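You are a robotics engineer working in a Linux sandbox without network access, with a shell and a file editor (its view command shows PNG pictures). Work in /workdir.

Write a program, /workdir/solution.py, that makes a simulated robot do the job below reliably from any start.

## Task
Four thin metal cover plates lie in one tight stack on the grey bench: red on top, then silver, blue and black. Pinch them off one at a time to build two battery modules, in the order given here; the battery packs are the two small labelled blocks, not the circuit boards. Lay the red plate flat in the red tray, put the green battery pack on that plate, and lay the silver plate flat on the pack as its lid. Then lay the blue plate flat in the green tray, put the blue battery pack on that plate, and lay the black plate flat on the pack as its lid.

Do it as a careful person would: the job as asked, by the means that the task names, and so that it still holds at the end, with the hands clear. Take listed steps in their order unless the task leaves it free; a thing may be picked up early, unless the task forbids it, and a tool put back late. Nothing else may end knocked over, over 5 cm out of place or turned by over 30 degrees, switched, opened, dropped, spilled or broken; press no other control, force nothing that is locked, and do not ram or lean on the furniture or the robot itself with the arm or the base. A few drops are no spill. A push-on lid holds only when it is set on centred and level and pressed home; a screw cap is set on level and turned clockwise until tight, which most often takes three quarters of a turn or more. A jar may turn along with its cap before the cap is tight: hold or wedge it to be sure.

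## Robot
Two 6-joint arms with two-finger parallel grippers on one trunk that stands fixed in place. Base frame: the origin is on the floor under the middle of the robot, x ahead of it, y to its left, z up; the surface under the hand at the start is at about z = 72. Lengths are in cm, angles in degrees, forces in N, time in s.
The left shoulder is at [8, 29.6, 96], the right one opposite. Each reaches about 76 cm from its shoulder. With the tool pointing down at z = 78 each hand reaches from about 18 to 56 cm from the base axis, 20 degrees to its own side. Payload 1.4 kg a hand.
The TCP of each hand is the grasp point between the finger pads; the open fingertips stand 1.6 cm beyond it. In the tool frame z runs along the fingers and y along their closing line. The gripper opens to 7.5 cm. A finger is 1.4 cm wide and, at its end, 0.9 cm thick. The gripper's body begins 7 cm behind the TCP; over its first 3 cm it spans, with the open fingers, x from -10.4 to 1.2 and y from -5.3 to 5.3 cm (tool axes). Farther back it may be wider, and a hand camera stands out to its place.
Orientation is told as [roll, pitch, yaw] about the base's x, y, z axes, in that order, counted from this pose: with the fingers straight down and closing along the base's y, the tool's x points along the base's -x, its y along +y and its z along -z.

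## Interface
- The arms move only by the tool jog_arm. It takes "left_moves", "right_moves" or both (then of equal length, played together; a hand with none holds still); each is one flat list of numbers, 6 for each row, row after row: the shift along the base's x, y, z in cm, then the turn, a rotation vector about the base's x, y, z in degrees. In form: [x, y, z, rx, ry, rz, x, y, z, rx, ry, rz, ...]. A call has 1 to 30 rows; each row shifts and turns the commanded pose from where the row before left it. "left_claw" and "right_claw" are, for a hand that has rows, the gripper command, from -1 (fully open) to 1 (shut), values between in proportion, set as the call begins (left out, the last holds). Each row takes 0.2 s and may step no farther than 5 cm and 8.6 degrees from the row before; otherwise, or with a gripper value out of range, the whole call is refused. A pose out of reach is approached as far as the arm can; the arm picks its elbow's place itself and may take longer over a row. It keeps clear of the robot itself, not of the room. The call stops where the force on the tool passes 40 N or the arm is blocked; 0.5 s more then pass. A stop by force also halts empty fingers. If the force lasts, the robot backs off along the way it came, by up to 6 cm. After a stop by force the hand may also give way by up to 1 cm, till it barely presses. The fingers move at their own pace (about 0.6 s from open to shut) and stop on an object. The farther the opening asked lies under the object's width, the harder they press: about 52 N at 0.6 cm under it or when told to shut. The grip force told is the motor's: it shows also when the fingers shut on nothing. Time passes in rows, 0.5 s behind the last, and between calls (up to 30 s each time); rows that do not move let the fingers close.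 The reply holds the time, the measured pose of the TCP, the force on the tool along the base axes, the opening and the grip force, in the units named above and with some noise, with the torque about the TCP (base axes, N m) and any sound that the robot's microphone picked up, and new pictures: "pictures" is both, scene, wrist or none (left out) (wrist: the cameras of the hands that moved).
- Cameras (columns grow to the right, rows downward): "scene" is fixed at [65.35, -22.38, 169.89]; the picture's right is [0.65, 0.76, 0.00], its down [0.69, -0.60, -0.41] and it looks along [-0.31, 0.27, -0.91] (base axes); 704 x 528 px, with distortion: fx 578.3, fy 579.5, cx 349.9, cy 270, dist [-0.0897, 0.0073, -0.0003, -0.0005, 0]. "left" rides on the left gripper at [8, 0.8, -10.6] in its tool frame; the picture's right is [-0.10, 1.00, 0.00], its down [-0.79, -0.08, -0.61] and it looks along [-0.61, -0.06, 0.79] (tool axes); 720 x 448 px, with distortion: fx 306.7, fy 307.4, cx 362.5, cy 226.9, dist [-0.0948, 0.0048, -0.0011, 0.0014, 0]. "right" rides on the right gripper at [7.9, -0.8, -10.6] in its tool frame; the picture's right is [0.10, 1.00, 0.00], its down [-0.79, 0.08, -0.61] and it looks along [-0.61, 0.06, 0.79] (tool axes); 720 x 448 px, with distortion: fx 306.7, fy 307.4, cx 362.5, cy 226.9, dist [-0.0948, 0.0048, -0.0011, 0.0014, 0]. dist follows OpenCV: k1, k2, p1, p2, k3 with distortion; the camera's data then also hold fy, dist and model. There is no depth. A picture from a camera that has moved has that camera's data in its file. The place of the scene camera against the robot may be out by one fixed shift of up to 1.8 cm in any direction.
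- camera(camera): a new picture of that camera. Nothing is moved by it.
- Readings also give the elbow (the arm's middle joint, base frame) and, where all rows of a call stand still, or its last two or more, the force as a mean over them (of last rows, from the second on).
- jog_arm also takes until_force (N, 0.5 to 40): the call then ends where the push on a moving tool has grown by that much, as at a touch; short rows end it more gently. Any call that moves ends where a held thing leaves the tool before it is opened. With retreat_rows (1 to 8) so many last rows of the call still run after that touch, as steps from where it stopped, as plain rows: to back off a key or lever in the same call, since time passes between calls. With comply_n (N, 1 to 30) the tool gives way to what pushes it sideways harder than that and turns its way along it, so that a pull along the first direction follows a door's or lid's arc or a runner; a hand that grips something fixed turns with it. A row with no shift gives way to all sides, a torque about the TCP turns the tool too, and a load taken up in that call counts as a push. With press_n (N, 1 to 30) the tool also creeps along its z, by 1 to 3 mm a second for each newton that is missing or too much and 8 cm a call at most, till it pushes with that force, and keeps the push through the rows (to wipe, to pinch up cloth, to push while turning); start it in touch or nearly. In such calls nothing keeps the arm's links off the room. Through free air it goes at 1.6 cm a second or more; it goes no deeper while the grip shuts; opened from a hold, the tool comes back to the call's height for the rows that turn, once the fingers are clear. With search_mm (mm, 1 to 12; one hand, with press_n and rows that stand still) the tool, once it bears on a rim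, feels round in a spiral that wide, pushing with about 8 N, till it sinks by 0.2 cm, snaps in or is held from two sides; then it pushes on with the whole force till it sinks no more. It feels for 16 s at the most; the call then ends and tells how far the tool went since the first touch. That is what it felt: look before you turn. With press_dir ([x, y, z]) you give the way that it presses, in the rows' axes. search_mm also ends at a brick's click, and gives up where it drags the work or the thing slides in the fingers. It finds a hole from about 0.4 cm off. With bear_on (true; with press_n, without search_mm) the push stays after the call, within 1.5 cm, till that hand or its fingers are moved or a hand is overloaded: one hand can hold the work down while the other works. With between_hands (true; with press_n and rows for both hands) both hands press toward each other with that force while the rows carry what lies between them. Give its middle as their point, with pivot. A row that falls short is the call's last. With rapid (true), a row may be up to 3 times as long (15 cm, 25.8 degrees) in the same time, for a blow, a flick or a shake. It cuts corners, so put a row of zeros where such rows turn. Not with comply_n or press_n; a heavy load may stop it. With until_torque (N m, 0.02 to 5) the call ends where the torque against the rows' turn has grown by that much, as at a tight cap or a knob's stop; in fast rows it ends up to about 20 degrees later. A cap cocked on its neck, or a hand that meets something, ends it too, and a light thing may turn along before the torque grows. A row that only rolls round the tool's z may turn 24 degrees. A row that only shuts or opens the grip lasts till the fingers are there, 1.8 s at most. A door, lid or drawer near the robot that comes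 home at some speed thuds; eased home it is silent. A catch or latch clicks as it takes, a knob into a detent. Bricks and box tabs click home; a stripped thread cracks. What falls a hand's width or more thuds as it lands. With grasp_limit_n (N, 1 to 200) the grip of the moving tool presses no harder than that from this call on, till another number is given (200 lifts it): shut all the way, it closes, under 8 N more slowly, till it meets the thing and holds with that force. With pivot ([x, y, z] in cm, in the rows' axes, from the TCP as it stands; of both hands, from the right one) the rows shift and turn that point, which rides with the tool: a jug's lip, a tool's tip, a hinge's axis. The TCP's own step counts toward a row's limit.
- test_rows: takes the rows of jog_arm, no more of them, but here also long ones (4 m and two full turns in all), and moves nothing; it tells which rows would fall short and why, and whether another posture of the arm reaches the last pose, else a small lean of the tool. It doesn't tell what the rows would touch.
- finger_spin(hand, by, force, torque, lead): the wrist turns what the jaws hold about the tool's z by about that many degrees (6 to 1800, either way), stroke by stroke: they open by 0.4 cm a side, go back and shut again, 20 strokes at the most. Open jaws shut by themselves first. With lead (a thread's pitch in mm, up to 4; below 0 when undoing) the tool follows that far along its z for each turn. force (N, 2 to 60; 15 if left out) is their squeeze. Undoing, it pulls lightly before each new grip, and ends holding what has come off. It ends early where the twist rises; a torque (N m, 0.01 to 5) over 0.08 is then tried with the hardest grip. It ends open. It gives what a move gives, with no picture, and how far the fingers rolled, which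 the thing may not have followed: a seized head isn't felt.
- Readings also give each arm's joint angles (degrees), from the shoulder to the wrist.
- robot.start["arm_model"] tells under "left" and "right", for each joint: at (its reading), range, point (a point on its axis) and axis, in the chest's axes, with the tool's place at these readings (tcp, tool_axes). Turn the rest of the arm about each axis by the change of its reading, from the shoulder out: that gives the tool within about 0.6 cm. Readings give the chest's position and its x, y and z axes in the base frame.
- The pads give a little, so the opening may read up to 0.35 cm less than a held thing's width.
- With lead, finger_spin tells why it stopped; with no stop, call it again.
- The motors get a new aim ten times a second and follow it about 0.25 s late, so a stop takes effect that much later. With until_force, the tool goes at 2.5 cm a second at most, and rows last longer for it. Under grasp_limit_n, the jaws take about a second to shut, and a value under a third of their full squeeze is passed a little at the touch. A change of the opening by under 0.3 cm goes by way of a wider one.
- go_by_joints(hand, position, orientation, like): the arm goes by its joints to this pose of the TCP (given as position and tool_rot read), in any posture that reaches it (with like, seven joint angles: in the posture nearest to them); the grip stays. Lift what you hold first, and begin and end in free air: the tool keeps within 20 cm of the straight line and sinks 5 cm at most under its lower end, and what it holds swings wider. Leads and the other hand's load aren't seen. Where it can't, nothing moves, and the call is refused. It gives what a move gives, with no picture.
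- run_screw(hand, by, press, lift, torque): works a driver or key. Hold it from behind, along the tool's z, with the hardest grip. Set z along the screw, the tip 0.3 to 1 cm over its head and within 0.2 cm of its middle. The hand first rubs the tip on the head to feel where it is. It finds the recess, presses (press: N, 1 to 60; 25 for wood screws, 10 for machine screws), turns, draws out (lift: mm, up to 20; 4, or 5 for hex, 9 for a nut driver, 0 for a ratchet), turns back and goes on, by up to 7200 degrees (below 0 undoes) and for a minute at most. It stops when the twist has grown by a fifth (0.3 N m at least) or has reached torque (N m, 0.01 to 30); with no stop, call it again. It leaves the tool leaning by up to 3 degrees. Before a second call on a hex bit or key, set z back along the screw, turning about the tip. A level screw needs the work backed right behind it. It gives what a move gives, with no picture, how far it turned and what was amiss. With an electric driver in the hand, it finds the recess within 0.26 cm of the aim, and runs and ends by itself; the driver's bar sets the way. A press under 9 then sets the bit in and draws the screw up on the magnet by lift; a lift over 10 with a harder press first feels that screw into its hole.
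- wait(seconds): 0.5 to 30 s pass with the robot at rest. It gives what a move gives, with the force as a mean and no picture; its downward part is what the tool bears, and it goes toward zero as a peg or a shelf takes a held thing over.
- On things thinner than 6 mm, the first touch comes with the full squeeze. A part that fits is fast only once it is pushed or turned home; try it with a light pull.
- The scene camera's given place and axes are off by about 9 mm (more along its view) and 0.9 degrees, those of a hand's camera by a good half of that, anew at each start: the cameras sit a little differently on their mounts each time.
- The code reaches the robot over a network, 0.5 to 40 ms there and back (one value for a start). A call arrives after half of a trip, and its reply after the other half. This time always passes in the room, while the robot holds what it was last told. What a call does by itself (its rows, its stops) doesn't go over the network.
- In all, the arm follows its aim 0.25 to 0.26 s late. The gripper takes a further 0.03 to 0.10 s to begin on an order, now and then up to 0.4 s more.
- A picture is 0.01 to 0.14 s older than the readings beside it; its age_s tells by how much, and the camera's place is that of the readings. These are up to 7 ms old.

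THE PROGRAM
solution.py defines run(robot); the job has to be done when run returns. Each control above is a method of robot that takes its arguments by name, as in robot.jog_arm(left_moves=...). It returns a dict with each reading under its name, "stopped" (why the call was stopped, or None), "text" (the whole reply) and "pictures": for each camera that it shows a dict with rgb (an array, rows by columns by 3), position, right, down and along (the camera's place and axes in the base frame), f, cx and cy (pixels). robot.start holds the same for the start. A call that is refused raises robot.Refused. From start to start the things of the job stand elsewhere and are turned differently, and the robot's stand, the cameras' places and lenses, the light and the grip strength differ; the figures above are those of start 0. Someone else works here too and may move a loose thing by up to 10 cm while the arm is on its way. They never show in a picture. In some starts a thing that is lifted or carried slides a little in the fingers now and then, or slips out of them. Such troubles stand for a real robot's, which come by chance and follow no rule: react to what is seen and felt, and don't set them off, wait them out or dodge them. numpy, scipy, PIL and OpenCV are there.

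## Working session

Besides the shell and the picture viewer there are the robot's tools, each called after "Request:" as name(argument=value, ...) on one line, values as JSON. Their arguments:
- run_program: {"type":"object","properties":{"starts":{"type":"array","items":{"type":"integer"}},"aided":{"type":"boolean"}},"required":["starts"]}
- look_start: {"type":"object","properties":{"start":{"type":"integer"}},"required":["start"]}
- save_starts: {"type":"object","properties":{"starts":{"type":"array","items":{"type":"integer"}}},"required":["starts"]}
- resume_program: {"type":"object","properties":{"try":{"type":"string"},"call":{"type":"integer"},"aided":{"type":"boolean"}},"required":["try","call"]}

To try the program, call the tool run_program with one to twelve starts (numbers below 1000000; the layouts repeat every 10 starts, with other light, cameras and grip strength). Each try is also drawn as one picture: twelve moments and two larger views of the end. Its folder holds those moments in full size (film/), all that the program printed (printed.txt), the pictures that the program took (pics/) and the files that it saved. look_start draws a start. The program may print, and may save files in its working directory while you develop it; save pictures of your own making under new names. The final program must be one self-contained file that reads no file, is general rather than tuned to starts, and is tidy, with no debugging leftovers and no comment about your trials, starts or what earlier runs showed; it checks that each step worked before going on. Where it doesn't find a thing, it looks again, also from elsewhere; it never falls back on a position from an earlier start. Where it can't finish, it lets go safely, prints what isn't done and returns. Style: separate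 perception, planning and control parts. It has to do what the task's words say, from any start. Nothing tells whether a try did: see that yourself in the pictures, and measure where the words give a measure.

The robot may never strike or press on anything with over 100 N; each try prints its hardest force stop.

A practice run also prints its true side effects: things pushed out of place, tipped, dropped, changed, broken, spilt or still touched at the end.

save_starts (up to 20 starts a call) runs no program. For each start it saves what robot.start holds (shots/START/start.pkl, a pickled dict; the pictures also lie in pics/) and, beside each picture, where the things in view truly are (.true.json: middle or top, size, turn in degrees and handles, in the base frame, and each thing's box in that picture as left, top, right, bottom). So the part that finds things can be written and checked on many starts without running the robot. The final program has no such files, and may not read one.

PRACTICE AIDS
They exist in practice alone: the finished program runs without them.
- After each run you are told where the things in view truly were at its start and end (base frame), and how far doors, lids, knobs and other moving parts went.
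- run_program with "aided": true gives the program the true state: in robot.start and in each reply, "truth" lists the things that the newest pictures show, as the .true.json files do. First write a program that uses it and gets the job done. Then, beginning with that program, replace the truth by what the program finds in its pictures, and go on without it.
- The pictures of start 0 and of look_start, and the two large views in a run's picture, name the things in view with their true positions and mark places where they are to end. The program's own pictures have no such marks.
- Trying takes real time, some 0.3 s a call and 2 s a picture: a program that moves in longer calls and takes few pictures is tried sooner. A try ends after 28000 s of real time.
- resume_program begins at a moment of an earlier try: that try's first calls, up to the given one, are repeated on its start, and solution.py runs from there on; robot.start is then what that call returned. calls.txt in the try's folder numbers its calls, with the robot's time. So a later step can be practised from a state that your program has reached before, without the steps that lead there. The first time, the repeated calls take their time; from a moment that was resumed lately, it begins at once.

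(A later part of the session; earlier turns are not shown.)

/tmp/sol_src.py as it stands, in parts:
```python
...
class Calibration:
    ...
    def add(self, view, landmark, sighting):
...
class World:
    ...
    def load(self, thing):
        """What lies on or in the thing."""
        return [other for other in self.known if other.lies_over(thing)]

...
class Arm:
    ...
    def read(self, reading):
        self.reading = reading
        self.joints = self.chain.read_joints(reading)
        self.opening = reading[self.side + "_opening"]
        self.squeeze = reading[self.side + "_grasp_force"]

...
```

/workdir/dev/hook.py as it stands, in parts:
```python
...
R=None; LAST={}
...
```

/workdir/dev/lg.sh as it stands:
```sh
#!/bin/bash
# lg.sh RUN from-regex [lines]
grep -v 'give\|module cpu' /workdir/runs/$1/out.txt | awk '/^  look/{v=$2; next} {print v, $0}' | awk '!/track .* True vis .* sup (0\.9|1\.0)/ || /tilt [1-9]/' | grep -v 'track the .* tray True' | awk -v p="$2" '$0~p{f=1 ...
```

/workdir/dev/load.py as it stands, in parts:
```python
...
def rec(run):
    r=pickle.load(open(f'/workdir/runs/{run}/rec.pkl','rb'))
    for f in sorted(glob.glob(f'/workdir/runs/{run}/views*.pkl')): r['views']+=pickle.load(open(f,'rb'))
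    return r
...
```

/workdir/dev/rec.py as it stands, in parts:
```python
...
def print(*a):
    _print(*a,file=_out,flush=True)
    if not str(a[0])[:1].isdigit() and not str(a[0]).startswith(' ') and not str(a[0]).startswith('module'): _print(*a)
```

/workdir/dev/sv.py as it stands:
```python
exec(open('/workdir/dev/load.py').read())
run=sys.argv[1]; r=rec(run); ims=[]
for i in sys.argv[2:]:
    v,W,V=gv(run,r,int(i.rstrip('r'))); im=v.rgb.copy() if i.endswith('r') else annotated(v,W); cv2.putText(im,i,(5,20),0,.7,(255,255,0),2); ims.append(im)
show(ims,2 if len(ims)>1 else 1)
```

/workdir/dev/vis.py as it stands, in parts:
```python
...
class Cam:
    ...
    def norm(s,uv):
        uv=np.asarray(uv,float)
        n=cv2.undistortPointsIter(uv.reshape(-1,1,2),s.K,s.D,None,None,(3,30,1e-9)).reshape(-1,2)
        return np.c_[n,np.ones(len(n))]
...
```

```bash
cd /workdir && python3 - <<'E'
exec(open('/workdir/dev/load.py').read())
rows=pickle.load(open('/tmp/m2.pkl','rb'))
for x in rows:
    if x[0]=='020_start47' and (362<=x[1]<=371 or 413<=x[1]<=424 or x[1] in(335,336,386,387,388)): print(x[1],x[3],'err',x[4][:5],'speed',x[5][:4],'aim',x[7][:4],'F %.0f'%x[8])
print('low elbow ends, no stop before')
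seen=set()
for x in rows:
    if x[9]: seen.add((x[0],x[2]))
    if (x[0],x[2]) not in seen and x[7][2]<42 and x[5][2]>4: print(x[0],x[1],x[2][0],x[3],'err',x[4][:4],'speed',x[5][:4],'aim',x[7][:4],'F %.0f'%x[8])
E
```

```text
336 8 err [-0.2   0.6   1.88 -0.46  0.12] speed [ 2.22  5.31 10.66  5.36] aim [36.15 39.66 93.51 52.21] F 4
362 9 err [ 0.02  0.71  1.27 -1.19 -0.12] speed [0.03 1.04 0.3  1.4 ] aim [36.15 41.85 93.52 49.83] F 3
363 3 err [ 0.01  1.13  0.43 -0.37 -0.13] speed [0.  0.5 0.  0. ] aim [36.15 41.06 93.52 49.83] F 3
364 5 err [ 0.09  0.88  0.56 -0.62  0.05] speed [0.01 0.55 0.38 0.72] aim [36.12 40.   93.74 51.8 ] F 3
365 10 err [ 0.26  1.55 -0.23 -0.2  -0.13] speed [ 3.2   9.32 17.73  8.34] aim [25.32 71.85 36.65 77.03] F 15
367 3 err [ 0.18  0.7   0.96 -0.64 -0.06] speed [0.   1.05 0.   0.  ] aim [25.32 71.91 36.65 77.03] F 3
368 6 err [ 0.02  0.19  1.32 -1.21 -0.  ] speed [0.22 0.37 1.37 1.4 ] aim [25.57 72.99 32.69 81.23] F 9
369 10 err [ 0.24 -0.79  1.76 -1.59  0.12] speed [ 3.11  9.45 18.75  9.56] aim [35.84 41.88 94.41 49.17] F 6
370 11 err [ 0.06 -0.47  0.45 -0.05  0.03] speed [0.25 0.96 1.11 1.24] aim [36.24 47.47 95.68 43.61] F 6
371 5 err [ 0.12 -0.51  0.52  0.07  0.  ] speed [0.03 0.37 0.26 0.5 ] aim [36.18 48.71 94.94 42.21] F 5
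387 8 err [-0.17  0.78  1.65 -0.17  0.12] speed [ 2.23  5.66 10.97  5.49] aim [36.19 40.02 93.21 52.17] F 4
388 1 err [-0.04  0.55  1.48 -0.31  0.15] speed [0. 0. 0. 0.] aim [36.19 40.02 93.21 52.17] F 3
413 3 err [-0.03  1.2   0.2  -0.05 -0.05] speed [0.   0.62 0.   0.  ] aim [36.27 46.92 94.88 42.83] F 4
414 9 err [-0.12  0.81  0.99 -1.04 -0.18] speed [0.05 1.04 0.33 1.38] aim [36.16 42.12 93.08 50.23] F 3
415 10 err [ 0.22  3.12 -1.9   1.84 -0.13] speed [ 3.2   9.87 19.63  9.75] aim [25.11 73.52 33.26 78.87] F 15
417 3 err [ 0.21  0.12  0.02 -0.55 -0.05] speed [0.   2.62 0.   0.  ] aim [25.11 75.14 33.26 78.87] F 8
418 7 err [ 0.09 -0.24  2.38 -1.73  0.06] speed [0.21 0.51 1.79 1.97] aim [25.29 76.88 25.99 86.35] F 9
419 9 err [-0.3  -2.98  2.57 -3.18 -0.2 ] speed [ 2.96  9.45 18.55  9.96] aim [36.4  41.91 94.34 49.2 ] F 8
420 1 err [-0.05  1.04 -0.16  1.11 -0.1 ] speed [0. 0. 0. 0.] aim [36.12 38.97 96.84 46.09] F 7
421 25 err [ 0.7  -3.01  6.11 -4.33  1.33] speed [0.54 1.84 3.85 2.65] aim [28.41 58.93 43.27 84.11] F 6
422 1 err [ 0.55 -2.97  5.94 -4.14  1.3 ] speed [0. 0. 0. 0.] aim [28.41 58.93 43.27 84.11] F 6
424 6 err [ 0.45 -4.05  7.73 -4.68  1.46] speed [1.53 3.24 4.45 3.71] aim [34.18 67.07 36.36 82.74] F 7
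low elbow ends, no stop before
016_start7 11 l 8 err [-0.21 -1.02 -0.33 -0.23] speed [ 1.38  5.58 10.25  9.53] aim [38.32 62.19 40.54 83.46] F 3
016_start7 79 l 12 err [-0.21 -0.01 -0.82 -0.16] speed [ 2.98  7.41 14.5   6.88] aim [31.07 68.9  41.93 75.37] F 2
016_start7 172 l 16 err [-0.15  1.03 -1.41  0.86] speed [4.39 2.18 4.55 1.43] aim [47.86 74.82 28.78 70.23] F 4
016_start7 220 l 24 err [-0.38 -0.82  0.8  -0.12] speed [5.26 3.28 4.25 1.1 ] aim [37.77 66.09 38.1  81.96] F 7
016_start8 266 r 23 err [-0.4   1.2  -2.88  1.51] speed [5.33 3.58 4.65 1.37] aim [39.07 67.17 34.47 77.31] F 3
017_start10 211 l 23 err [-0.17 -0.13 -0.64  0.41] speed [4.74 3.56 4.59 1.28] aim [29.95 66.86 36.06 74.16] F 9
017_start11 52 r 11 err [-0.05  0.52 -0.05  0.05] speed [ 4.21  5.89 11.55  5.64] aim [39.99 70.22 38.87 69.57] F 11
017_start12 21 r 8 err [-0.22 -0.79  0.68 -0.39] speed [1.44 5.35 9.9  9.34] aim [30.43 61.07 41.58 77.05] F 15
017_start12 153 l 7 err [-0.41 -0.77  0.49 -0.01] speed [1.89 2.05 7.98 6.05] aim [37.62 67.38 28.64 83.45] F 9
017_start12 170 l 7 err [-0.36 -2.59  3.74 -1.89] speed [ 2.18  3.22 10.64  8.53] aim [39.77 65.24 31.88 82.25] F 8
017_start12 288 r 24 err [-0.1  -1.62  1.74 -0.69] speed [4.64 3.54 4.13 1.04] aim [33.87 69.04 38.85 73.77] F 5
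017_start12 294 r 9 err [-0.12 -0.64  0.03  0.26] speed [0.06 2.66 4.26 1.67] aim [33.93 77.89 35.75 68.36] F 8
017_start12 299 r 9 err [ 0.03 -1.84  1.55 -0.22] speed [0.03 2.2  4.61 3.89] aim [33.94 83.21 25.43 78.41] F 5
017_start5 82 l 22 err [-0.16 -0.35 -0.3   0.23] speed [5.27 3.49 4.55 1.19] aim [33.44 66.48 37.3  76.74] F 9
017_start5 118 l 6 err [ 0.31 -0.32 -0.19  0.07] speed [0.9  2.17 7.19 4.7 ] aim [28.2  59.85 41.01 79.63] F 14
017_start5 160 l 6 err [ 0.25  0.07 -1.15  0.75] speed [1.26 3.63 4.07 0.53] aim [33.1  64.47 40.98 74.93] F 7
018_start32 21 r 8 err [-0.13 -0.62  0.3  -0.18] speed [ 1.3   5.77 10.9  10.01] aim [30.66 66.06 35.13 79.1 ] F 6
018_start33 57 r 19 err [-0.29 -0.16  1.21 -0.51] speed [4.28 4.75 9.38 4.51] aim [51.96 69.51 39.79 72.63] F 1
018_start33 123 r 19 err [-0.34 -0.06  1.32 -1.06] speed [4.28 4.93 9.71 4.76] aim [51.95 70.13 38.47 73.4 ] F 5
018_start33 182 l 5 err [0.28 0.32 0.53 0.31] speed [0.78 3.65 6.95 3.53] aim [46.   70.7  35.88 57.59] F 3
018_start35 90 l 22 err [-0.28 -0.35  0.26 -0.48] speed [5.07 3.44 4.43 1.14] aim [32.23 66.61 37.84 76.43] F 5
018_start35 203 l 25 err [-0.09  2.19 -1.25  0.64] speed [2.97 4.06 8.09 4.01] aim [51.09 70.88 36.22 53.27] F 9
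018_start35 278 l 22 err [-0.31  1.02 -2.62  1.3 ] speed [5.02 3.62 4.83 1.33] aim [31.78 68.38 34.51 78.08] F 7
018_start38 18 r 29 err [-0.21 -1.67  2.34 -1.36] speed [4.55 2.69 4.03 1.42] aim [37.56 61.25 36.56 82.68] F 7
018_start38 163 l 20 err [-0.23  0.32 -1.24  0.64] speed [4.95 3.37 4.67 1.45] aim [24.72 59.36 41.56 81.49] F 7
018_start38 217 l 6 err [-0.11  0.78  0.17 -0.13] speed [0.57 0.56 4.74 4.58] aim [31.61 64.2  29.41 72.44] F 2
018_start38 235 l 23 err [-0.14 -0.52  0.53 -0.42] speed [4.78 3.34 4.28 1.24] aim [32.2  65.73 38.18 63.42] F 4
018_start38 262 l 23 err [-0.42 -0.93  1.47 -1.04] speed [4.79 3.38 4.33 1.36] aim [32.17 66.03 37.65 63.66] F 4
018_start38 289 l 23 err [-0.28 -0.45  0.25 -0.23] speed [4.78 3.39 4.37 1.18] aim [32.21 66.35 36.99 64.  ] F 8
018_start38 316 l 23 err [-0.31  0.12 -0.8   0.13] speed [4.78 3.39 4.38 1.41] aim [32.15 66.54 36.66 64.15] F 5
018_start38 333 l 23 err [-0.19  0.55 -1.67  0.64] speed [4.76 3.42 4.4  1.24] aim [32.12 66.65 36.47 64.24] F 10
018_start38 360 l 23 err [-0.16 -0.22  0.47 -0.81] speed [4.76 3.43 4.44 1.46] aim [32.09 66.99 35.83 64.55] F 2
018_start38 377 l 23 err [-0.29 -0.24 -0.11 -0.09] speed [4.74 3.43 4.44 1.68] aim [32.11 66.97 35.89 64.51] F 4
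018_start38 404 l 23 err [-0.31 -0.38  0.53 -0.68] speed [4.75 3.47 4.52 1.6 ] aim [32.12 67.41 35.   64.96] F 6
019_start40 120 r 2 err [-0.09 -2.44  3.49 -1.76] speed [3.98 4.56 9.07 4.49] aim [20.45 70.53 40.21 71.27] F 10
019_start40 126 r 7 err [-0.26 -0.08 -0.74  0.59] speed [0.94 3.32 6.61 2.76] aim [36.58 61.03 37.22 82.85] F 14
019_start40 250 r 10 err [-0.1  -1.06  1.8  -1.1 ] speed [0.06 2.1  4.12 5.32] aim [ 8.57 75.98 39.16 66.72] F 7
019_start40 424 l 17 err [-0.15  0.67 -0.91  0.49] speed [4.03 2.17 4.44 2.26] aim [51.69 71.71 33.53 58.95] F 3
019_start40 528 l 22 err [-0.35  0.01 -0.77  0.16] speed [4.8  3.73 4.85 1.37] aim [27.72 67.66 34.61 74.73] F 9
019_start41 191 l 25 err [-0.26 -0.32  0.11 -0.23] speed [4.46 3.42 4.14 0.97] aim [32.84 69.85 37.08 73.  ] F 8
019_start41 214 l 10 err [-0.2   0.59 -1.79  0.95] speed [0.29 2.1  5.5  5.89] aim [32.87 76.07 38.7  65.39] F 4
019_start41 297 l 20 err [-0.23  0.31 -1.1   0.73] speed [5.2  3.63 5.18 1.72] aim [28.9  62.99 34.22 82.99] F 8
019_start41 422 l 14 err [-0.32 -0.8   1.05 -0.71] speed [2.89 5.12 7.36 0.96] aim [-10.78  61.22  37.54  66.7 ] F 10
019_start41 450 l 9 err [-0.21 -0.03 -0.48  0.26] speed [ 0.14  6.29 11.27  2.4 ] aim [24.19 60.57 38.2  68.34] F 1
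019_start41 482 l 14 err [-0.3   0.41 -1.18  0.55] speed [3.66 5.01 7.09 2.32] aim [-4.27 60.64 39.19 80.62] F 2
019_start41 498 l 17 err [-0.38 -0.35  0.33 -0.15] speed [4.02 4.19 6.03 1.06] aim [ 6.25 61.46 36.8  68.77] F 8
019_start41 514 l 16 err [-0.41 -0.8   1.07 -0.8 ] speed [3.47 4.46 6.36 1.17] aim [-1.74 61.07 37.63 68.11] F 8
019_start46 11 l 10 err [-0.2  -0.67  0.25 -0.2 ] speed [ 0.6   5.65 10.33  8.42] aim [30.9  67.39 30.27 82.01] F 7
019_start46 22 r 8 err [-0.18 -1.32  1.5  -0.64] speed [ 1.32  6.04 11.45 10.32] aim [30.99 67.   33.05 80.47] F 7
019_start46 225 r 5 err [-0.52 -1.34  1.92 -1.14] speed [1.05 4.3  4.93 0.75] aim [ 7.98 65.69 39.97 75.  ] F 7
019_start46 260 l 21 err [-0.15 -1.59  2.16 -1.4 ] speed [5.23 3.52 4.47 1.13] aim [32.74 63.98 41.16 74.65] F 8
019_start46 263 r 20 err [-0.22 -0.43  0.33 -0.23] speed [4.97 3.85 4.99 1.34] aim [25.83 66.65 37.83 76.09] F 7
019_start48 368 l 27 err [-0.41  1.15 -0.22  0.66] speed [2.24 3.24 6.52 3.49] aim [43.79 69.65 38.92 57.13] F 3
019_start48 419 r 22 err [-0.44 -1.86  3.27 -1.7 ] speed [5.17 3.81 5.   1.48] aim [34.78 69.25 30.71 79.07] F 12
020_start44 65 r 19 err [-0.41  0.15  1.12 -0.66] speed [4.11 4.52 8.86 4.36] aim [57.   68.72 40.46 66.87] F 2
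020_start44 152 r 10 err [ 0.15 -0.99  2.32 -1.41] speed [2.58 4.27 8.18 3.26] aim [33.46 69.49 37.73 49.66] F 9
020_start44 225 r 5 err [ 0.14  0.22  1.55 -0.69] speed [0.22 6.53 9.79 2.99] aim [31.14 68.6  31.63 62.27] F 14
020_start44 429 r 9 err [ 0.09 -0.68  0.68  0.06] speed [ 1.    6.12 11.11  2.45] aim [26.94 61.79 35.61 67.02] F 10
020_start44 496 r 19 err [-0.23  0.14 -0.91  0.76] speed [4.35 3.83 5.35 0.96] aim [13.07 59.84 39.48 65.5 ] F 7
020_start44 507 r 7 err [-0.4  -0.2  -0.21  0.06] speed [ 1.36  6.37 11.37  4.98] aim [-21.12  59.04  41.4   77.07] F 12
020_start44 521 r 13 err [-0.23  0.13 -0.86  0.48] speed [3.42 5.28 9.02 2.  ] aim [-7.94 58.61 41.72 63.76] F 10
020_start44 540 r 16 err [-0.48  1.17 -2.11  1.17] speed [3.66 4.69 6.66 1.02] aim [-1.87 61.3  36.65 66.77] F 2
020_start47 11 l 8 err [-0.38 -0.61 -0.75  0.11] speed [ 1.52  5.87 10.91  9.88] aim [37.84 64.83 37.44 84.06] F 2
020_start47 61 r 11 err [ 0.05 -0.97  0.1   0.18] speed [0.94 2.19 4.18 2.09] aim [48.23 75.83 36.88 66.46] F 4
020_start47 365 l 10 err [ 0.26  1.55 -0.23 -0.2 ] speed [ 3.2   9.32 17.73  8.34] aim [25.32 71.85 36.65 77.03] F 15
020_start47 415 l 10 err [ 0.22  3.12 -1.9   1.84] speed [ 3.2   9.87 19.63  9.75] aim [25.11 73.52 33.26 78.87] F 15
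020_start49 109 r 23 err [-0.18 -0.21 -0.34  0.15] speed [5.36 3.38 4.32 1.17] aim [40.51 65.82 38.21 76.41] F 14
020_start49 141 r 23 err [-0.3  -0.59  0.42 -0.42] speed [5.37 3.4  4.33 1.2 ] aim [40.29 65.96 37.86 76.54] F 4
020_start49 157 r 23 err [-0.33 -0.81  0.71 -0.46] speed [5.36 3.4  4.29 1.16] aim [40.32 65.92 37.95 76.49] F 2
020_start49 173 r 23 err [-0.29 -1.32  1.7  -1.12] speed [5.36 3.4  4.31 1.19] aim [40.34 65.89 38.   76.47] F 5
020_start49 189 r 23 err [-0.28 -1.08  2.66 -1.81] speed [5.36 3.39 4.28 1.16] aim [40.35 65.81 38.15 76.39] F 5
020_start49 207 r 23 err [-0.33 -0.75  0.76 -0.63] speed [5.36 3.36 4.27 1.15] aim [40.33 65.61 38.56 76.18] F 3
020_start49 384 r 5 err [-0.22  0.84  0.55 -0.6 ] speed [ 1.48  5.05 10.24  5.14] aim [47.75 73.47 32.22 73.56] F 5
020_start49 426 r 10 err [ 0.23 -0.81  1.21 -0.86] speed [0.37 0.91 4.01 3.12] aim [44.56 64.35 31.81 84.17] F 5
020_start49 449 r 10 err [ 0.21 -1.59  2.48 -1.46] speed [0.4  0.92 4.01 3.12] aim [44.58 64.47 31.54 84.3 ] F 5
020_start49 462 r 10 err [ 0.16 -1.29  1.88 -1.15] speed [0.42 0.98 4.14 3.15] aim [44.53 64.38 31.71 84.22] F 5
020_start49 475 r 10 err [ 0.31 -2.03  3.69 -2.33] speed [0.46 0.99 4.16 3.21] aim [44.53 64.43 31.58 84.29] F 8
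020_start49 514 r 10 err [ 0.35 -1.7   3.84 -2.5 ] speed [0.31 0.92 4.01 3.11] aim [44.53 64.43 31.57 84.28] F 5
```

```bash
cd /workdir && for r in $(ls runs | grep '^01[6-9]\|^020'); do awk -v r=$r '/track the .* tray False  err/{a[++n]=$0} /^  look/{for(i=1;i<=n;i++)print r,$2,$4,a[i]; n=0}' runs/$r/out.txt; done | cut -c1-140 | head -50
```

```text
016_start8 v41 n217     track the green tray False  err [0.31 0.62 0.06] yaw 1 tilt 0/0
017_start10 v5 n16     track the red tray False  err [-10.35  -0.41   0.05] yaw 0 tilt 0/0
018_start33 v36 n181     track the green tray False  err [2.91 2.45 0.05] yaw 1 tilt 0/0
019_start41 v46 n247     track the red tray False  err [1.44 1.03 0.06] yaw -1 tilt 0/0
020_start47 v5 n16     track the red tray False  err [-7.49 -1.59  0.05] yaw -0 tilt 0/0
020_start47 v82 n366     track the red tray False  err [0.16 0.04 0.11] yaw -0 tilt 0/0
020_start47 v82 n366     track the green tray False  err [0.12 0.04 0.05] yaw -1 tilt 0/0
020_start47 v90 n416     track the red tray False  err [ 0.42 -0.13  0.07] yaw 0 tilt 0/0
020_start47 v90 n416     track the green tray False  err [0.12 0.04 0.05] yaw -1 tilt 0/0
020_start47 v111 n520     track the red tray False  err [ 0.3  -0.    0.08] yaw 0 tilt 0/0
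020_start47 v139 n645     track the red tray False  err [2.01 0.8  0.07] yaw 3 tilt 0/0
020_start47 v139 n645     track the green tray False  err [0.14 0.02 0.05] yaw -0 tilt 0/0
020_start47 v152 n683     track the green tray False  err [0.14 0.02 0.05] yaw -0 tilt 0/0
```

```bash
cd /workdir && python3 - <<'E'
exec(open('/workdir/dev/load.py').read())
rows=pickle.load(open('/tmp/m2.pkl','rb'))
for x in rows:
    if x[0]=='020_start47' and x[1] in(519,644,682): print(x[1],x[3],'err',x[4][:5],'speed',x[5][:4],'aim',x[7][:4],'F %.0f'%x[8])
print('fastest')
for x in sorted(rows,key=lambda x:-x[5][:4].max())[:25]: print(x[0],x[1],x[2][0],x[3],'err',x[4][:4],'speed',x[5][:4],'elbow %.0f>%.0f'%(x[6][2],x[7][2]),'F %.0f'%x[8],(x[9] or '')[30:60])
print(np.percentile([x[5][:4].max() for x in rows if x[3]>4],[50,90,95,99]))
E
```

```text
519 11 err [ 0.19 -2.15  6.14 -6.38  3.44] speed [ 2.55  7.72 14.78  7.44] aim [25.05 74.13 33.5  78.41] F 7
644 1 err [-0.72 -1.71  2.84 -1.05 -0.68] speed [0. 0. 0. 0.] aim [25.17 56.97 61.24 59.78] F 4
682 1 err [-0.59 -1.77  1.88 -0.9   0.26] speed [0. 0. 0. 0.] aim [27.16 52.04 54.41 79.56] F 11
fastest
017_start12 305 r 11 err [-0.08 -0.36 -0.38  0.95] speed [ 0.11 10.67 22.45 16.56] elbow 23>58 F 5 
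020_start47 415 l 10 err [ 0.22  3.12 -1.9   1.84] speed [ 3.2   9.87 19.63  9.75] elbow 93>33 F 15 
020_start47 369 l 10 err [ 0.24 -0.79  1.76 -1.59] speed [ 3.11  9.45 18.75  9.56] elbow 33>94 F 6 
020_start47 419 l 9 err [-0.3  -2.98  2.57 -3.18] speed [ 2.96  9.45 18.55  9.96] elbow 26>94 F 8 the arm was blocked; the comma
020_start47 365 l 10 err [ 0.26  1.55 -0.23 -0.2 ] speed [ 3.2   9.32 17.73  8.34] elbow 94>37 F 15 
019_start40 83 l 13 err [-0.28  1.31 -0.14  0.2 ] speed [ 3.77  8.47 16.8   8.22] elbow 99>47 F 7 
018_start30 83 l 13 err [-0.16  1.74 -0.96  0.78] speed [ 3.73  8.32 16.44  7.97] elbow 99>47 F 6 
019_start41 259 l 8 err [-0.56  1.74 -0.93  0.73] speed [ 3.39  8.54 15.96 11.83] elbow 36>103 F 5 
017_start5 402 r 10 err [-0.02 -0.76 -0.    0.41] speed [ 0.49  4.82 13.53 15.61] elbow 68>82 F 5 
017_start10 45 r 10 err [ 0.12 -0.43  0.06  0.21] speed [ 0.34  2.77 10.51 15.52] elbow 100>111 F 3 
020_start49 388 r 8 err [ 0.12  1.41 -0.39  0.07] speed [ 2.46  7.44 15.19  7.85] elbow 29>70 F 6 
020_start47 284 l 10 err [-0.23 -0.32  0.47 -0.84] speed [ 3.38  7.64 15.04  7.34] elbow 98>46 F 4 
020_start47 519 l 11 err [ 0.19 -2.15  6.14 -6.38] speed [ 2.55  7.72 14.78  7.44] elbow 115>33 F 7 
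016_start7 79 l 12 err [-0.21 -0.01 -0.82 -0.16] speed [ 2.98  7.41 14.5   6.88] elbow 110>42 F 2 
020_start47 531 l 11 err [ 0.28  1.89  2.85 -4.76] speed [ 2.01  7.34 13.89  7.99] elbow 32>113 F 3 
020_start49 224 l 10 err [-0.07  1.01 -0.33  0.49] speed [ 3.66  7.03 13.65  6.88] elbow 52>95 F 6 
018_start35 108 l 15 err [-0.22  0.46 -0.29 -0.27] speed [ 4.14  7.01 13.53  6.41] elbow 124>46 F 3 
020_start47 492 l 8 err [ 0.31 -2.57  5.51 -6.26] speed [ 1.1   7.42 13.3   6.58] elbow 95>42 F 5 
019_start46 123 r 18 err [-0.05  0.51  0.96 -0.85] speed [ 3.95  6.55 12.99  6.41] elbow 103>48 F 4 
019_start41 521 r 7 err [-0.22 -2.42  4.66 -3.3 ] speed [ 1.27  7.02 12.98  6.02] elbow 83>33 F 8 
019_start46 58 r 17 err [-0.21  0.52  0.96 -0.58] speed [ 4.25  6.61 12.96  6.35] elbow 103>50 F 7 
019_start48 264 r 17 err [-0.31  0.37  0.9  -0.52] speed [ 4.17  6.5  12.7   6.09] elbow 104>50 F 8 
019_start41 276 l 9 err [ 0.04  1.45 -0.86  0.35] speed [ 2.38  7.46 12.67  5.43] elbow 44>108 F 4 
018_start35 92 l 12 err [ 0.33  1.03 -0.15 -0.16] speed [ 3.29  6.28 12.58  6.27] elbow 38>123 F 4 
018_start31 127 r 19 err [-0.46  0.16  1.64 -0.96] speed [ 4.27  6.28 12.34  6.04] elbow 103>54 F 5 
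[ 2.61  6.18  7.67 11.76]
```

```bash
cd /workdir && python3 dev/sv.py 020_start47 111 139 152 78 && dev/lg.sh 020_start47 '^v13[5-9]' 60
```

```text
v135     track the green pack None  err [ 0.66 -0.03  0.1 ] yaw -0 tilt 0/4
v136     track the green pack None  err [ 0.66 -0.03  0.1 ] yaw -0 tilt 0/4
v136  FIND the green pack n635 [44.56 52.56  5.22 13.22]
v137     seek the green pack  True cpu 10.4 merit 0.80 vis 0.63 at [49.87  9.62 72.69] err [ 0.46 -0.15  0.13] yaw -0 tilt 8/5
v137     track the red tray False vis 0.37 sup 0.05 sur 0 err [ 0.11 -0.1   0.07] yaw -0 tilt 0/0
v137     seek the red tray  False cpu 0.1  
v138     track the green pack False vis 0.92 sup 0.09 sur 0 err [ 0.46 -0.15  0.13] yaw -0 tilt 8/5
v138     seek the green pack  False cpu 16.7 merit 0.27 vis 0.50 at [48.55  7.8  72.6 ] 
v138     track the green pack False vis 0.92 sup 0.08 sur 0 err [ 0.46 -0.15  0.13] yaw -0 tilt 8/5
v138 the left arm stopped: out of reach
v138     track the red tray False  err [2.01 0.8  0.07] yaw 3 tilt 0/0
v138     seek the red tray  False cpu 0.3 merit 0.49 vis 0.73 at [55.57  6.22 72.  ] 
v138     track the green tray False  err [0.14 0.02 0.05] yaw -0 tilt 0/0
v138     seek the green tray  False cpu 0.2 merit 0.22 vis 0.64 at [ 52.3  -12.52  72.  ] 
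v139     track the red plate False  err [ 4.55  4.35 -0.  ] yaw 14 tilt 0/0
v139     seek the red plate  False cpu 2.8 merit 0.61 vis 0.74 at [45.64 10.63 72.  ] 
v139     track the red plate False  err [ 4.55  4.35 -0.  ] yaw 14 tilt 0/0
v139 the red plate is not where it was
v139  FIND the red tray n645 [38.51 60.51 -2.7  19.3 ]
v140     seek the red tray  True cpu 1.0 merit 0.82 vis 0.51 at [47.74  7.45 72.  ] err [ 0.23 -0.05  0.05] yaw -0 tilt 0/0
v141  FIND the red plate n650 [35.75 57.75 -1.75 20.25]
v142     seek the red plate  False cpu 2.2 merit 0.58 vis 0.78 at [53.65 11.04 74.52] 
v143     seek the red plate  False cpu 3.6 merit 0.55 vis 0.74 at [55.12  9.71 74.52] 
v144     seek the red plate  False cpu 2.6 merit 0.54 vis 0.80 at [54.21 10.85 74.52] 
v144     track the red tray False vis 0.41 sup 0.52 sur 5 err [ 0.36 -0.01  0.07] yaw 0 tilt 0/0
v144     seek the red tray  False cpu 0.2 merit 0.39 vis 0.71 at [55.31  7.23 72.  ] 
v145     seek the red plate  False cpu 3.3 merit 0.56 vis 0.79 at [54.35 11.22 74.52] 
v146     seek the red plate  False cpu 3.2 merit 0.61 vis 0.81 at [41.79 11.5  74.51] 
v147     seek the red plate  False cpu 2.8 merit 0.61 vis 0.77 at [53.54 11.36 74.53] 
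v148     seek the red plate  False cpu 2.6 merit 0.53 vis 0.92 at [53.45  3.56 74.54] 
v149     seek the red plate  False cpu 3.2 merit 0.54 vis 0.79 at [53.97 11.17 74.54] 
v150     seek the red plate  False cpu 2.9 merit 0.52 vis 0.90 at [53.64  3.32 74.55] 
v151     seek the red plate  False cpu 3.6 merit 0.53 vis 0.82 at [54.63 11.06 74.54] 
v151     track the red tray False vis 0.89 sup 0.20 sur 7 err [0.3  0.03 0.08] yaw 0 tilt 0/0
v151     seek the red tray  False cpu 0.2 merit 0.54 vis 0.89 at [49.11  6.53 72.  ] 
v151     track the green tray False  err [0.14 0.02 0.05] yaw -0 tilt 0/0
v151     seek the green tray  False cpu 0.2 merit 0.20 vis 0.78 at [51.99 -9.46 72.  ] 
v152     seek the red plate  True cpu 3.6 merit 0.67 vis 0.72 at [43.71 10.81 72.  ] err [ 1.51  5.92 -0.4 ] yaw 14 tilt 0/0
v153     track the red plate False vis 0.55 sup 0.23 sur 4 err [ 1.51  5.92 -0.4 ] yaw 14 tilt 0/0
v153     seek the red plate  False cpu 2.6 merit 0.54 vis 0.83 at [56.23 11.47 72.  ] 
v153     track the red plate False  err [ 1.51  5.92 -0.4 ] yaw 14 tilt 0/0
v154     track the red plate False  err [ 1.51  5.92 -0.4 ] yaw 14 tilt 0/0
v154     seek the red plate  False cpu 2.7 merit 0.48 vis 0.84 at [57.17  4.02 72.  ] 
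v154     track the red plate False  err [ 1.51  5.92 -0.4 ] yaw 14 tilt 0/0
v155     track the red plate False vis 0.80 sup 0.42 sur 14 err [ 1.51  5.92 -0.4 ] yaw 14 tilt 0/0
v155     seek the red plate  False cpu 2.9 merit 0.56 vis 0.88 at [41.33 11.44 72.  ] 
v155     track the red plate False  err [ 1.51  5.92 -0.4 ] yaw 14 tilt 0/0
v156     seek the red plate  False cpu 3.9 merit 0.56 vis 0.80 at [55.79 11.27 72.  ] 
v157     seek the red plate  True cpu 7.5 merit 0.72 vis 0.78 at [42.47 12.23 72.  ] err [ 0.32  7.33 -0.4 ] yaw 14 tilt 0/0
v158     track the red plate False vis 0.70 sup 0.44 sur 9 err [ 0.32  7.32 -0.4 ] yaw 14 tilt 0/0
v158     seek the red plate  False cpu 3.8 merit 0.47 vis 1.00 at [57.39  2.83 72.  ] 
v158     track the red plate False  err [ 0.32  7.32 -0.4 ] yaw 14 tilt 0/0
v159     track the red plate False vis 0.63 sup 0.48 sur 1 err [ 0.32  7.32 -0.4 ] yaw 14 tilt 0/0
v159     seek the red plate  False cpu 4.0 merit 0.47 vis 1.00 at [55.73  2.41 72.  ] 
v159     track the red plate True vis 0.63 sup 0.49 sur 1 err [ 0.3   7.07 -0.4 ] yaw 14 tilt 0/0
v159 Not done: the red plate on the red tray.
v159 Not done: the green pack on the red plate.
v159 Not done: the silver plate on the green pack.
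v159 Not done: the blue plate on the green tray.
v159 Not done: the blue pack on the blue plate.
```

View /workdir/pics/a.png

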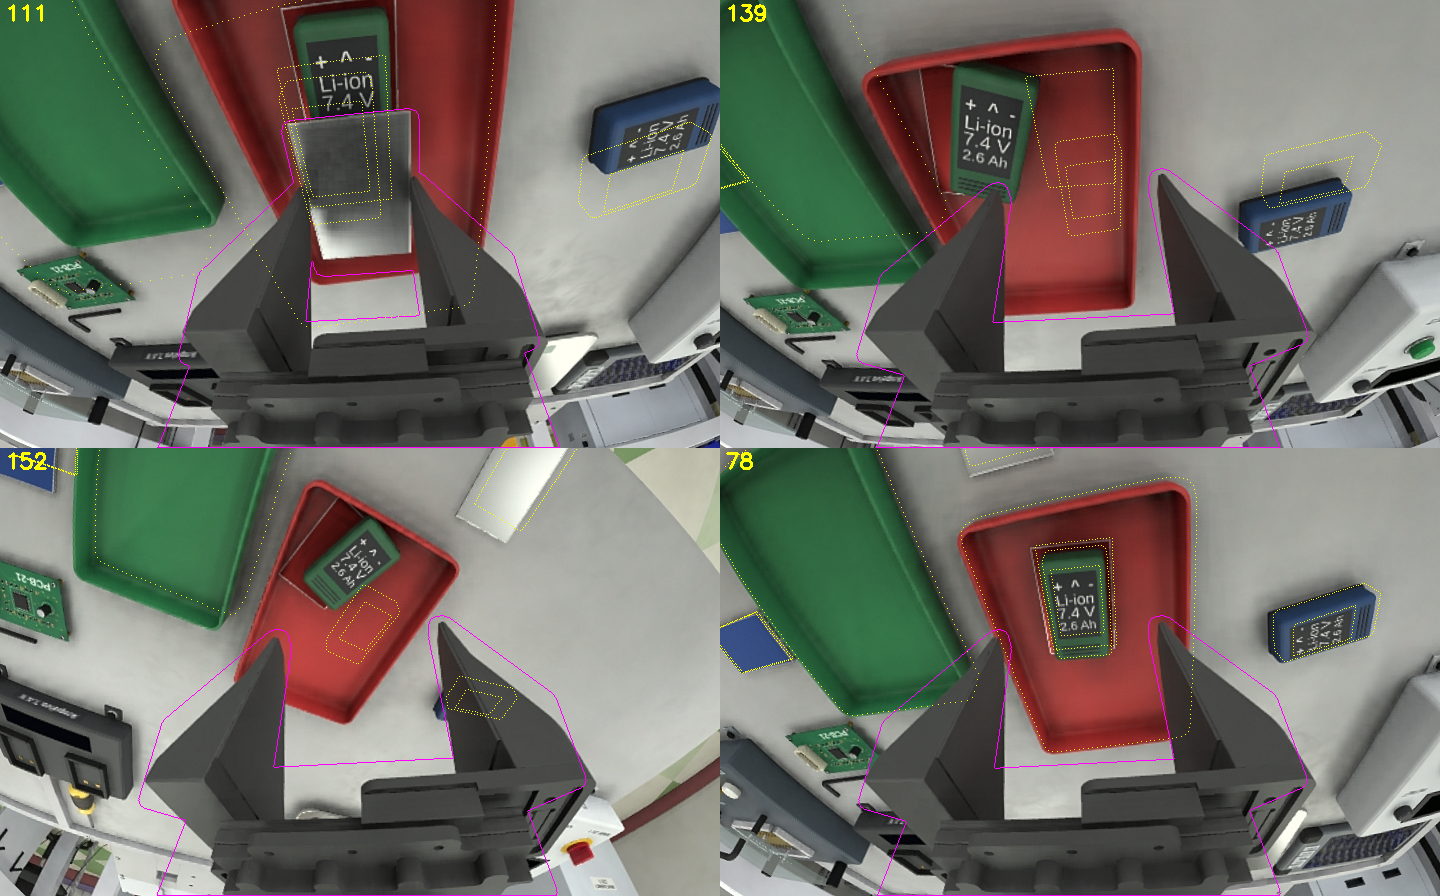

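```bash
cd /workdir && python3 - <<'E'
exec(open('/workdir/dev/load.py').read())
r=rec('020_start47')
for i in list(range(360,374))+list(range(412,421))+list(range(514,536)):
    n,k,o=r['log'][i-1]
    t=[(x['centre'],x['tilt']) for x in o.get('truth') or [] if 'plate' in x['name'] and abs(x['centre'][1]+22)>1 and not (abs(x['centre'][2]-72.5)<.01 and x['centre'][0]>40)]
    print(i,n[:3],o.get('time_s'),o.get('left_position'),o.get('left_tool_rot'),o.get('left_joint angles') and o['left_joint angles'][1:5],t)
E
```

```text
360 jog 671.9 [32.48, 7.01, 73.99] [2.7, 5.5, -0.7] [48.1, 0.0, 95.4, 42.4] [([33.3, 5.8, 72.1], 0)]
361 jog 673.1 [32.63, 6.91, 74.17] [2.3, 5.2, -0.6] [47.8, 0.0, 95.4, 42.3] [([33.4, 5.7, 72.3], 0)]
362 jog 675.4 [32.38, 7.17, 78.03] [2.6, 5.5, -0.8] [42.5, 0.0, 94.8, 48.7] [([33.1, 5.9, 76.1], 0)]
363 jog 676.6 [32.64, 6.98, 78.55] [2.4, 5.2, -0.7] [42.2, 0.0, 94.0, 49.5] [([33.4, 5.7, 76.7], 0)]
364 jog 678.1 [32.2, 7.29, 79.39] [2.9, 5.8, -0.8] [40.8, 0.0, 94.3, 51.2] [([32.9, 6.0, 77.5], 0)]
365 jog 680.7 [46.25, 8.79, 77.53] [1.4, 6.6, -5.8] [73.4, 0.0, 36.4, 76.8] [([48.6, 6.9, 77.2], 4)]
366 cam None None None None [([48.6, 6.9, 77.1], 3)]
367 jog 682.4 [46.19, 8.93, 77.7] [1.4, 6.5, -6.0] [72.6, 0.0, 37.6, 76.4] [([46.3, 8.2, 75.7], 1)]
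368 jog 684.1 [46.1, 8.86, 78.86] [1.5, 7.1, -6.0] [73.2, 0.0, 34.0, 80.0] [([46.1, 8.2, 76.7], 1)]
369 jog 686.7 [32.39, 7.2, 78.41] [1.9, 4.6, -0.8] [41.1, 0.0, 96.2, 47.6] [([28.2, 9.8, 74.2], 7)]
370 jog 689.5 [32.02, 7.26, 74.63] [2.9, 6.2, -0.8] [47.0, 0.0, 96.2, 43.6] [([32.8, 6.1, 72.7], 1)]
371 jog 691.0 [32.44, 6.93, 73.97] [2.4, 5.6, -0.8] [48.2, 0.0, 95.5, 42.3] [([33.2, 5.8, 72.1], 0)]
372 jog 691.9 [32.45, 6.95, 73.97] [2.7, 5.9, -0.8] [48.5, 0.0, 94.9, 42.9] [([33.2, 5.8, 72.1], 0)]
373 jog 692.9 [32.49, 6.92, 73.96] [2.6, 5.8, -0.7] [48.4, 0.0, 95.0, 42.8] [([33.2, 5.7, 72.1], 0)]
412 jog 756.1 [32.49, 6.93, 74.0] [2.7, 5.7, -0.5] [48.4, 0.0, 95.0, 42.9] [([33.1, 5.7, 72.1], 0)]
413 jog 757.2 [32.54, 6.92, 74.14] [2.5, 5.6, -0.5] [48.1, 0.0, 95.1, 42.8] [([33.1, 5.7, 72.2], 0)]
414 jog 759.6 [32.51, 7.08, 78.08] [2.6, 5.8, -0.4] [42.9, 0.0, 94.1, 49.2] [([33.0, 5.8, 76.2], 0)]
415 jog 762.2 [46.01, 9.11, 77.15] [2.2, 8.5, -5.2] [76.6, 0.0, 31.4, 80.8] [([50.1, 6.3, 78.7], 6)]
416 cam None None None None [([50.2, 6.3, 78.8], 7)]
417 jog 763.8 [46.54, 8.91, 77.29] [1.6, 6.7, -5.5] [75.2, 0.0, 33.3, 78.4] [([46.3, 8.3, 75.2], 1)]
418 jog 765.8 [45.72, 9.23, 78.59] [2.5, 9.4, -5.4] [76.6, 0.0, 28.4, 84.7] [([45.0, 9.0, 76.3], 4)]
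419 jog 768.8 [32.98, 6.61, 79.33] [-0.1, 2.4, -0.7] [38.9, 0.0, 96.9, 46.0] [([26.0, 11.3, 73.9], 8)]
420 jog 769.7 [32.45, 7.0, 78.87] [1.0, 4.1, -0.6] [40.0, 0.0, 96.7, 47.2] [([26.4, 11.0, 72.1], 0)]
514 jog 937.1 [29.92, 14.49, 73.87] [2.4, 4.5, 1.5] [37.9, 0.0, 116.0, 31.1] [([30.1, 13.4, 72.1], 0)]
515 jog 938.3 [29.96, 14.47, 73.85] [2.2, 4.2, 1.6] [37.7, 0.0, 116.4, 30.6] [([30.1, 13.4, 72.1], 0)]
516 jog 940.6 [30.4, 15.23, 76.6] [4.4, 1.9, 1.4] [32.4, 0.0, 116.6, 34.9] [([30.6, 14.2, 74.9], 2)]
517 jog 941.8 [30.64, 15.18, 76.76] [4.6, 1.7, 1.4] [32.4, 0.0, 116.0, 35.3] [([30.9, 14.1, 75.1], 2)]
518 jog 943.7 [31.1, 15.96, 77.79] [6.6, -0.8, 1.2] [29.8, 0.0, 116.7, 36.0] [([31.4, 15.0, 76.2], 5)]
519 jog 946.5 [47.66, 9.54, 76.97] [3.6, 2.6, -5.6] [72.0, 0.0, 39.7, 72.1] [([49.5, 7.8, 76.7], 4)]
520 cam None None None None [([49.4, 7.8, 76.6], 4)]
521 jog 962.8 [47.9, 9.43, 78.21] [2.9, 1.1, -5.9] [69.0, 0.0, 42.3, 70.7] [([47.7, 8.7, 76.5], 2)]
522 jog 964.4 [48.14, 10.25, 77.53] [6.0, -0.2, -6.0] [68.4, 0.0, 44.9, 68.4] [([48.1, 9.6, 75.8], 5)]
523 jog 966.0 [49.05, 15.89, 76.65] [3.0, 2.7, -5.5] [67.6, 0.0, 49.1, 66.6] [([49.0, 15.3, 74.9], 3)]
524 cam None None None None [([49.0, 15.3, 74.9], 3)]
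525 jog 970.6 [50.02, 15.61, 78.78] [2.4, 0.2, -5.9] [65.6, 0.0, 47.6, 67.5] [([50.0, 15.0, 77.1], 2)]
526 jog 972.1 [49.7, 16.58, 77.68] [5.2, -0.2, -5.8] [64.5, 0.0, 52.3, 64.1] [([49.8, 16.0, 76.1], 4)]
527 jog 974.3 [46.16, 5.59, 77.12] [4.6, 1.8, 1.6] [73.4, 0.0, 36.4, 74.2] [([45.9, 5.1, 75.2], 3)]
528 cam None None None None [([45.9, 5.1, 75.2], 3)]
529 jog 994.7 [46.05, 5.54, 77.65] [4.2, 1.6, 1.7] [71.8, 0.0, 38.2, 73.5] [([45.8, 5.0, 75.7], 2)]
530 jog 996.4 [46.55, 6.46, 77.33] [7.1, -0.4, 1.5] [71.3, 0.0, 39.8, 72.2] [([46.3, 5.8, 75.5], 4)]
531 jog 999.2 [29.92, 15.51, 76.34] [5.2, 3.6, 1.4] [33.4, 0.0, 116.2, 36.1] [([30.1, 14.5, 74.7], 10)]
532 jog 1002.2 [30.54, 15.02, 73.95] [4.6, 2.8, 1.3] [37.8, 0.0, 115.6, 31.4] [([30.8, 14.0, 72.4], 4)]
533 jog 1003.9 [30.57, 14.97, 73.95] [4.3, 3.8, 1.1] [38.4, 0.0, 114.6, 32.3] [([30.8, 14.0, 72.3], 3)]
534 jog 1004.9 [30.57, 14.99, 73.94] [3.9, 4.2, 1.1] [38.6, 0.0, 114.4, 32.5] [([30.8, 14.0, 72.3], 2)]
535 jog 1005.8 [30.61, 14.96, 73.92] [3.8, 4.1, 1.1] [38.5, 0.0, 114.6, 32.3] [([30.8, 14.0, 72.3], 2)]
```

```bash
cd /workdir && cat > dev/m3.py <<'E'
exec(open('/workdir/dev/load.py').read())
rows=pickle.load(open('/tmp/m2.pkl','rb')); R={}; out=[]
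def off(o,s):
    if o.get(s+'_grasp_force',0)<4 or o[s+'_opening']<1.5: return None
    p=np.array(o[s+'_position']); c=[np.array(x['centre']) for x in o.get('truth') or [] if ('plate' in x['name'] or 'pack' in x['name']) and x['centre'][2]>74.99]
    c=[q for q in c if np.linalg.norm(q-p)<9]
    return min(c,key=lambda q:np.linalg.norm(q-p+[0,0,1.6]))-p if c else None
for x in rows:
    if x[3]<5 or x[9]: continue
    if x[0] not in R: R[x[0]]=pickle.load(open(f'/workdir/runs/{x[0]}/rec.pkl','rb'))['log']
    L=R[x[0]]; a=off(L[x[1]-1][2],x[2]); nxt=[e for e in L[x[1]:x[1]+2] if e[0]!='camera']
    if a is None or not nxt or x[2]+'_moves' not in nxt[0][1]: continue
    m=np.reshape(nxt[0][1][x[2]+'_moves'],(-1,6)).sum(0)
    b=off(nxt[0][2],x[2])
    if b is None or np.linalg.norm(m[:3])>8 or np.linalg.norm(m[3:])>15: continue
    out.append((x[5][:4].max(),np.linalg.norm(a-b),x[0],x[1],x[5]))
out.sort(key=lambda o:-o[0])
for o in out[:45]: print('%.1f %.2f'%o[:2],*o[2:])
print(np.percentile([o[1] for o in out[45:]],[50,90,100]),len(out))
E
python3 dev/m3.py
```

```text
19.6 6.07 020_start47 415 [ 3.2   9.87 19.63  9.75  0.21  4.25]
17.7 3.03 020_start47 365 [ 3.2   9.32 17.73  8.34  0.15  4.24]
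16.0 0.29 019_start41 259 [ 3.39  8.54 15.96 11.83  2.91  2.82]
15.2 0.07 020_start49 388 [ 2.46  7.44 15.19  7.85  0.05  2.47]
14.8 2.69 020_start47 519 [ 2.55  7.72 14.78  7.44  2.99  3.71]
13.0 0.11 019_start46 123 [ 3.95  6.55 12.99  6.41  0.15  0.97]
12.7 0.03 019_start48 264 [ 4.17  6.5  12.7   6.09  0.21  2.16]
12.3 0.09 018_start31 127 [ 4.27  6.28 12.34  6.04  0.2   4.53]
12.2 0.19 016_start1 141 [ 4.22  6.23 12.19  5.88  0.02  4.44]
11.7 0.04 016_start8 156 [ 4.15  6.24 11.71  5.49  0.18  2.12]
11.7 0.26 019_start48 404 [ 3.81  6.13 11.69  5.6   0.12  4.87]
11.0 0.11 019_start40 330 [ 4.22  5.54 11.03  5.54  0.12  1.25]
10.6 0.28 016_start5 73 [ 4.47  5.84 10.64  4.7   0.14  4.79]
10.5 0.17 017_start5 1154 [ 3.73  5.46 10.47  4.97  0.46  3.81]
10.2 0.04 020_start49 384 [ 1.48  5.05 10.24  5.14  0.15  1.47]
9.7 0.13 018_start33 123 [4.28 4.93 9.71 4.76 0.12 4.05]
9.5 0.25 016_start7 114 [5.46 5.   9.51 4.53 0.27 3.74]
9.2 0.29 017_start12 639 [3.84 4.91 9.17 4.02 0.2  3.78]
8.9 0.22 018_start32 259 [3.75 4.54 8.89 4.27 0.13 3.67]
8.7 0.23 016_start7 207 [4.07 4.54 8.66 3.98 0.25 3.95]
8.6 0.25 018_start33 217 [4.03 4.43 8.63 4.1  0.09 3.86]
8.5 0.14 016_start8 251 [2.27 4.61 8.54 3.96 0.13 6.34]
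8.5 0.08 018_start35 145 [3.58 4.41 8.48 4.05 0.08 4.64]
8.5 0.30 018_start30 235 [4.05 4.45 8.45 4.04 0.27 3.86]
8.0 0.12 019_start46 248 [2.26 4.04 7.97 3.93 0.09 5.77]
7.7 0.10 020_start49 382 [3.98 4.15 7.7  3.52 0.23 4.44]
7.3 0.17 018_start31 250 [4.23 3.85 7.27 3.44 0.13 4.15]
7.2 0.08 018_start32 150 [4.31 3.67 7.23 3.46 0.34 1.26]
6.9 0.21 016_start1 249 [4.15 3.77 6.94 3.19 0.31 3.64]
6.7 0.14 018_start35 265 [2.7  3.19 6.73 3.76 0.1  2.66]
6.4 0.28 016_start1 98 [4.32 3.52 6.43 3.07 0.17 1.34]
6.3 0.06 020_start47 527 [2.57 2.13 4.8  6.29 2.23 4.28]
6.2 0.03 017_start5 644 [4.44 3.16 6.24 3.17 0.09 3.43]
5.8 0.44 018_start33 180 [3.71 3.07 5.79 3.14 0.88 3.31]
5.7 0.14 019_start40 514 [0.97 2.85 5.67 4.64 0.84 4.26]
5.5 0.06 018_start35 147 [0.81 2.62 5.49 2.72 0.07 0.87]
4.4 0.36 019_start40 424 [4.03 2.17 4.44 2.26 0.26 1.  ]
4.0 0.10 018_start30 141 [0.63 2.22 4.02 2.09 0.31 0.7 ]
4.0 0.36 020_start47 598 [0.02 0.65 2.94 4.   3.23 0.21]
3.9 0.09 016_start1 143 [1.06 2.02 3.92 2.09 0.06 1.09]
3.8 0.01 017_start12 552 [0.33 2.32 3.78 1.85 0.19 0.42]
3.7 0.09 018_start31 129 [0.89 2.08 3.69 2.01 0.09 0.8 ]
3.4 0.06 017_start5 646 [0.81 1.81 3.38 1.59 0.14 0.96]
2.8 0.09 020_start47 596 [0.01 0.82 1.83 2.81 2.64 0.31]
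2.7 0.08 018_start35 261 [1.74 2.69 2.49 1.81 0.69 2.34]
[0.1  0.22 0.53] 103
```

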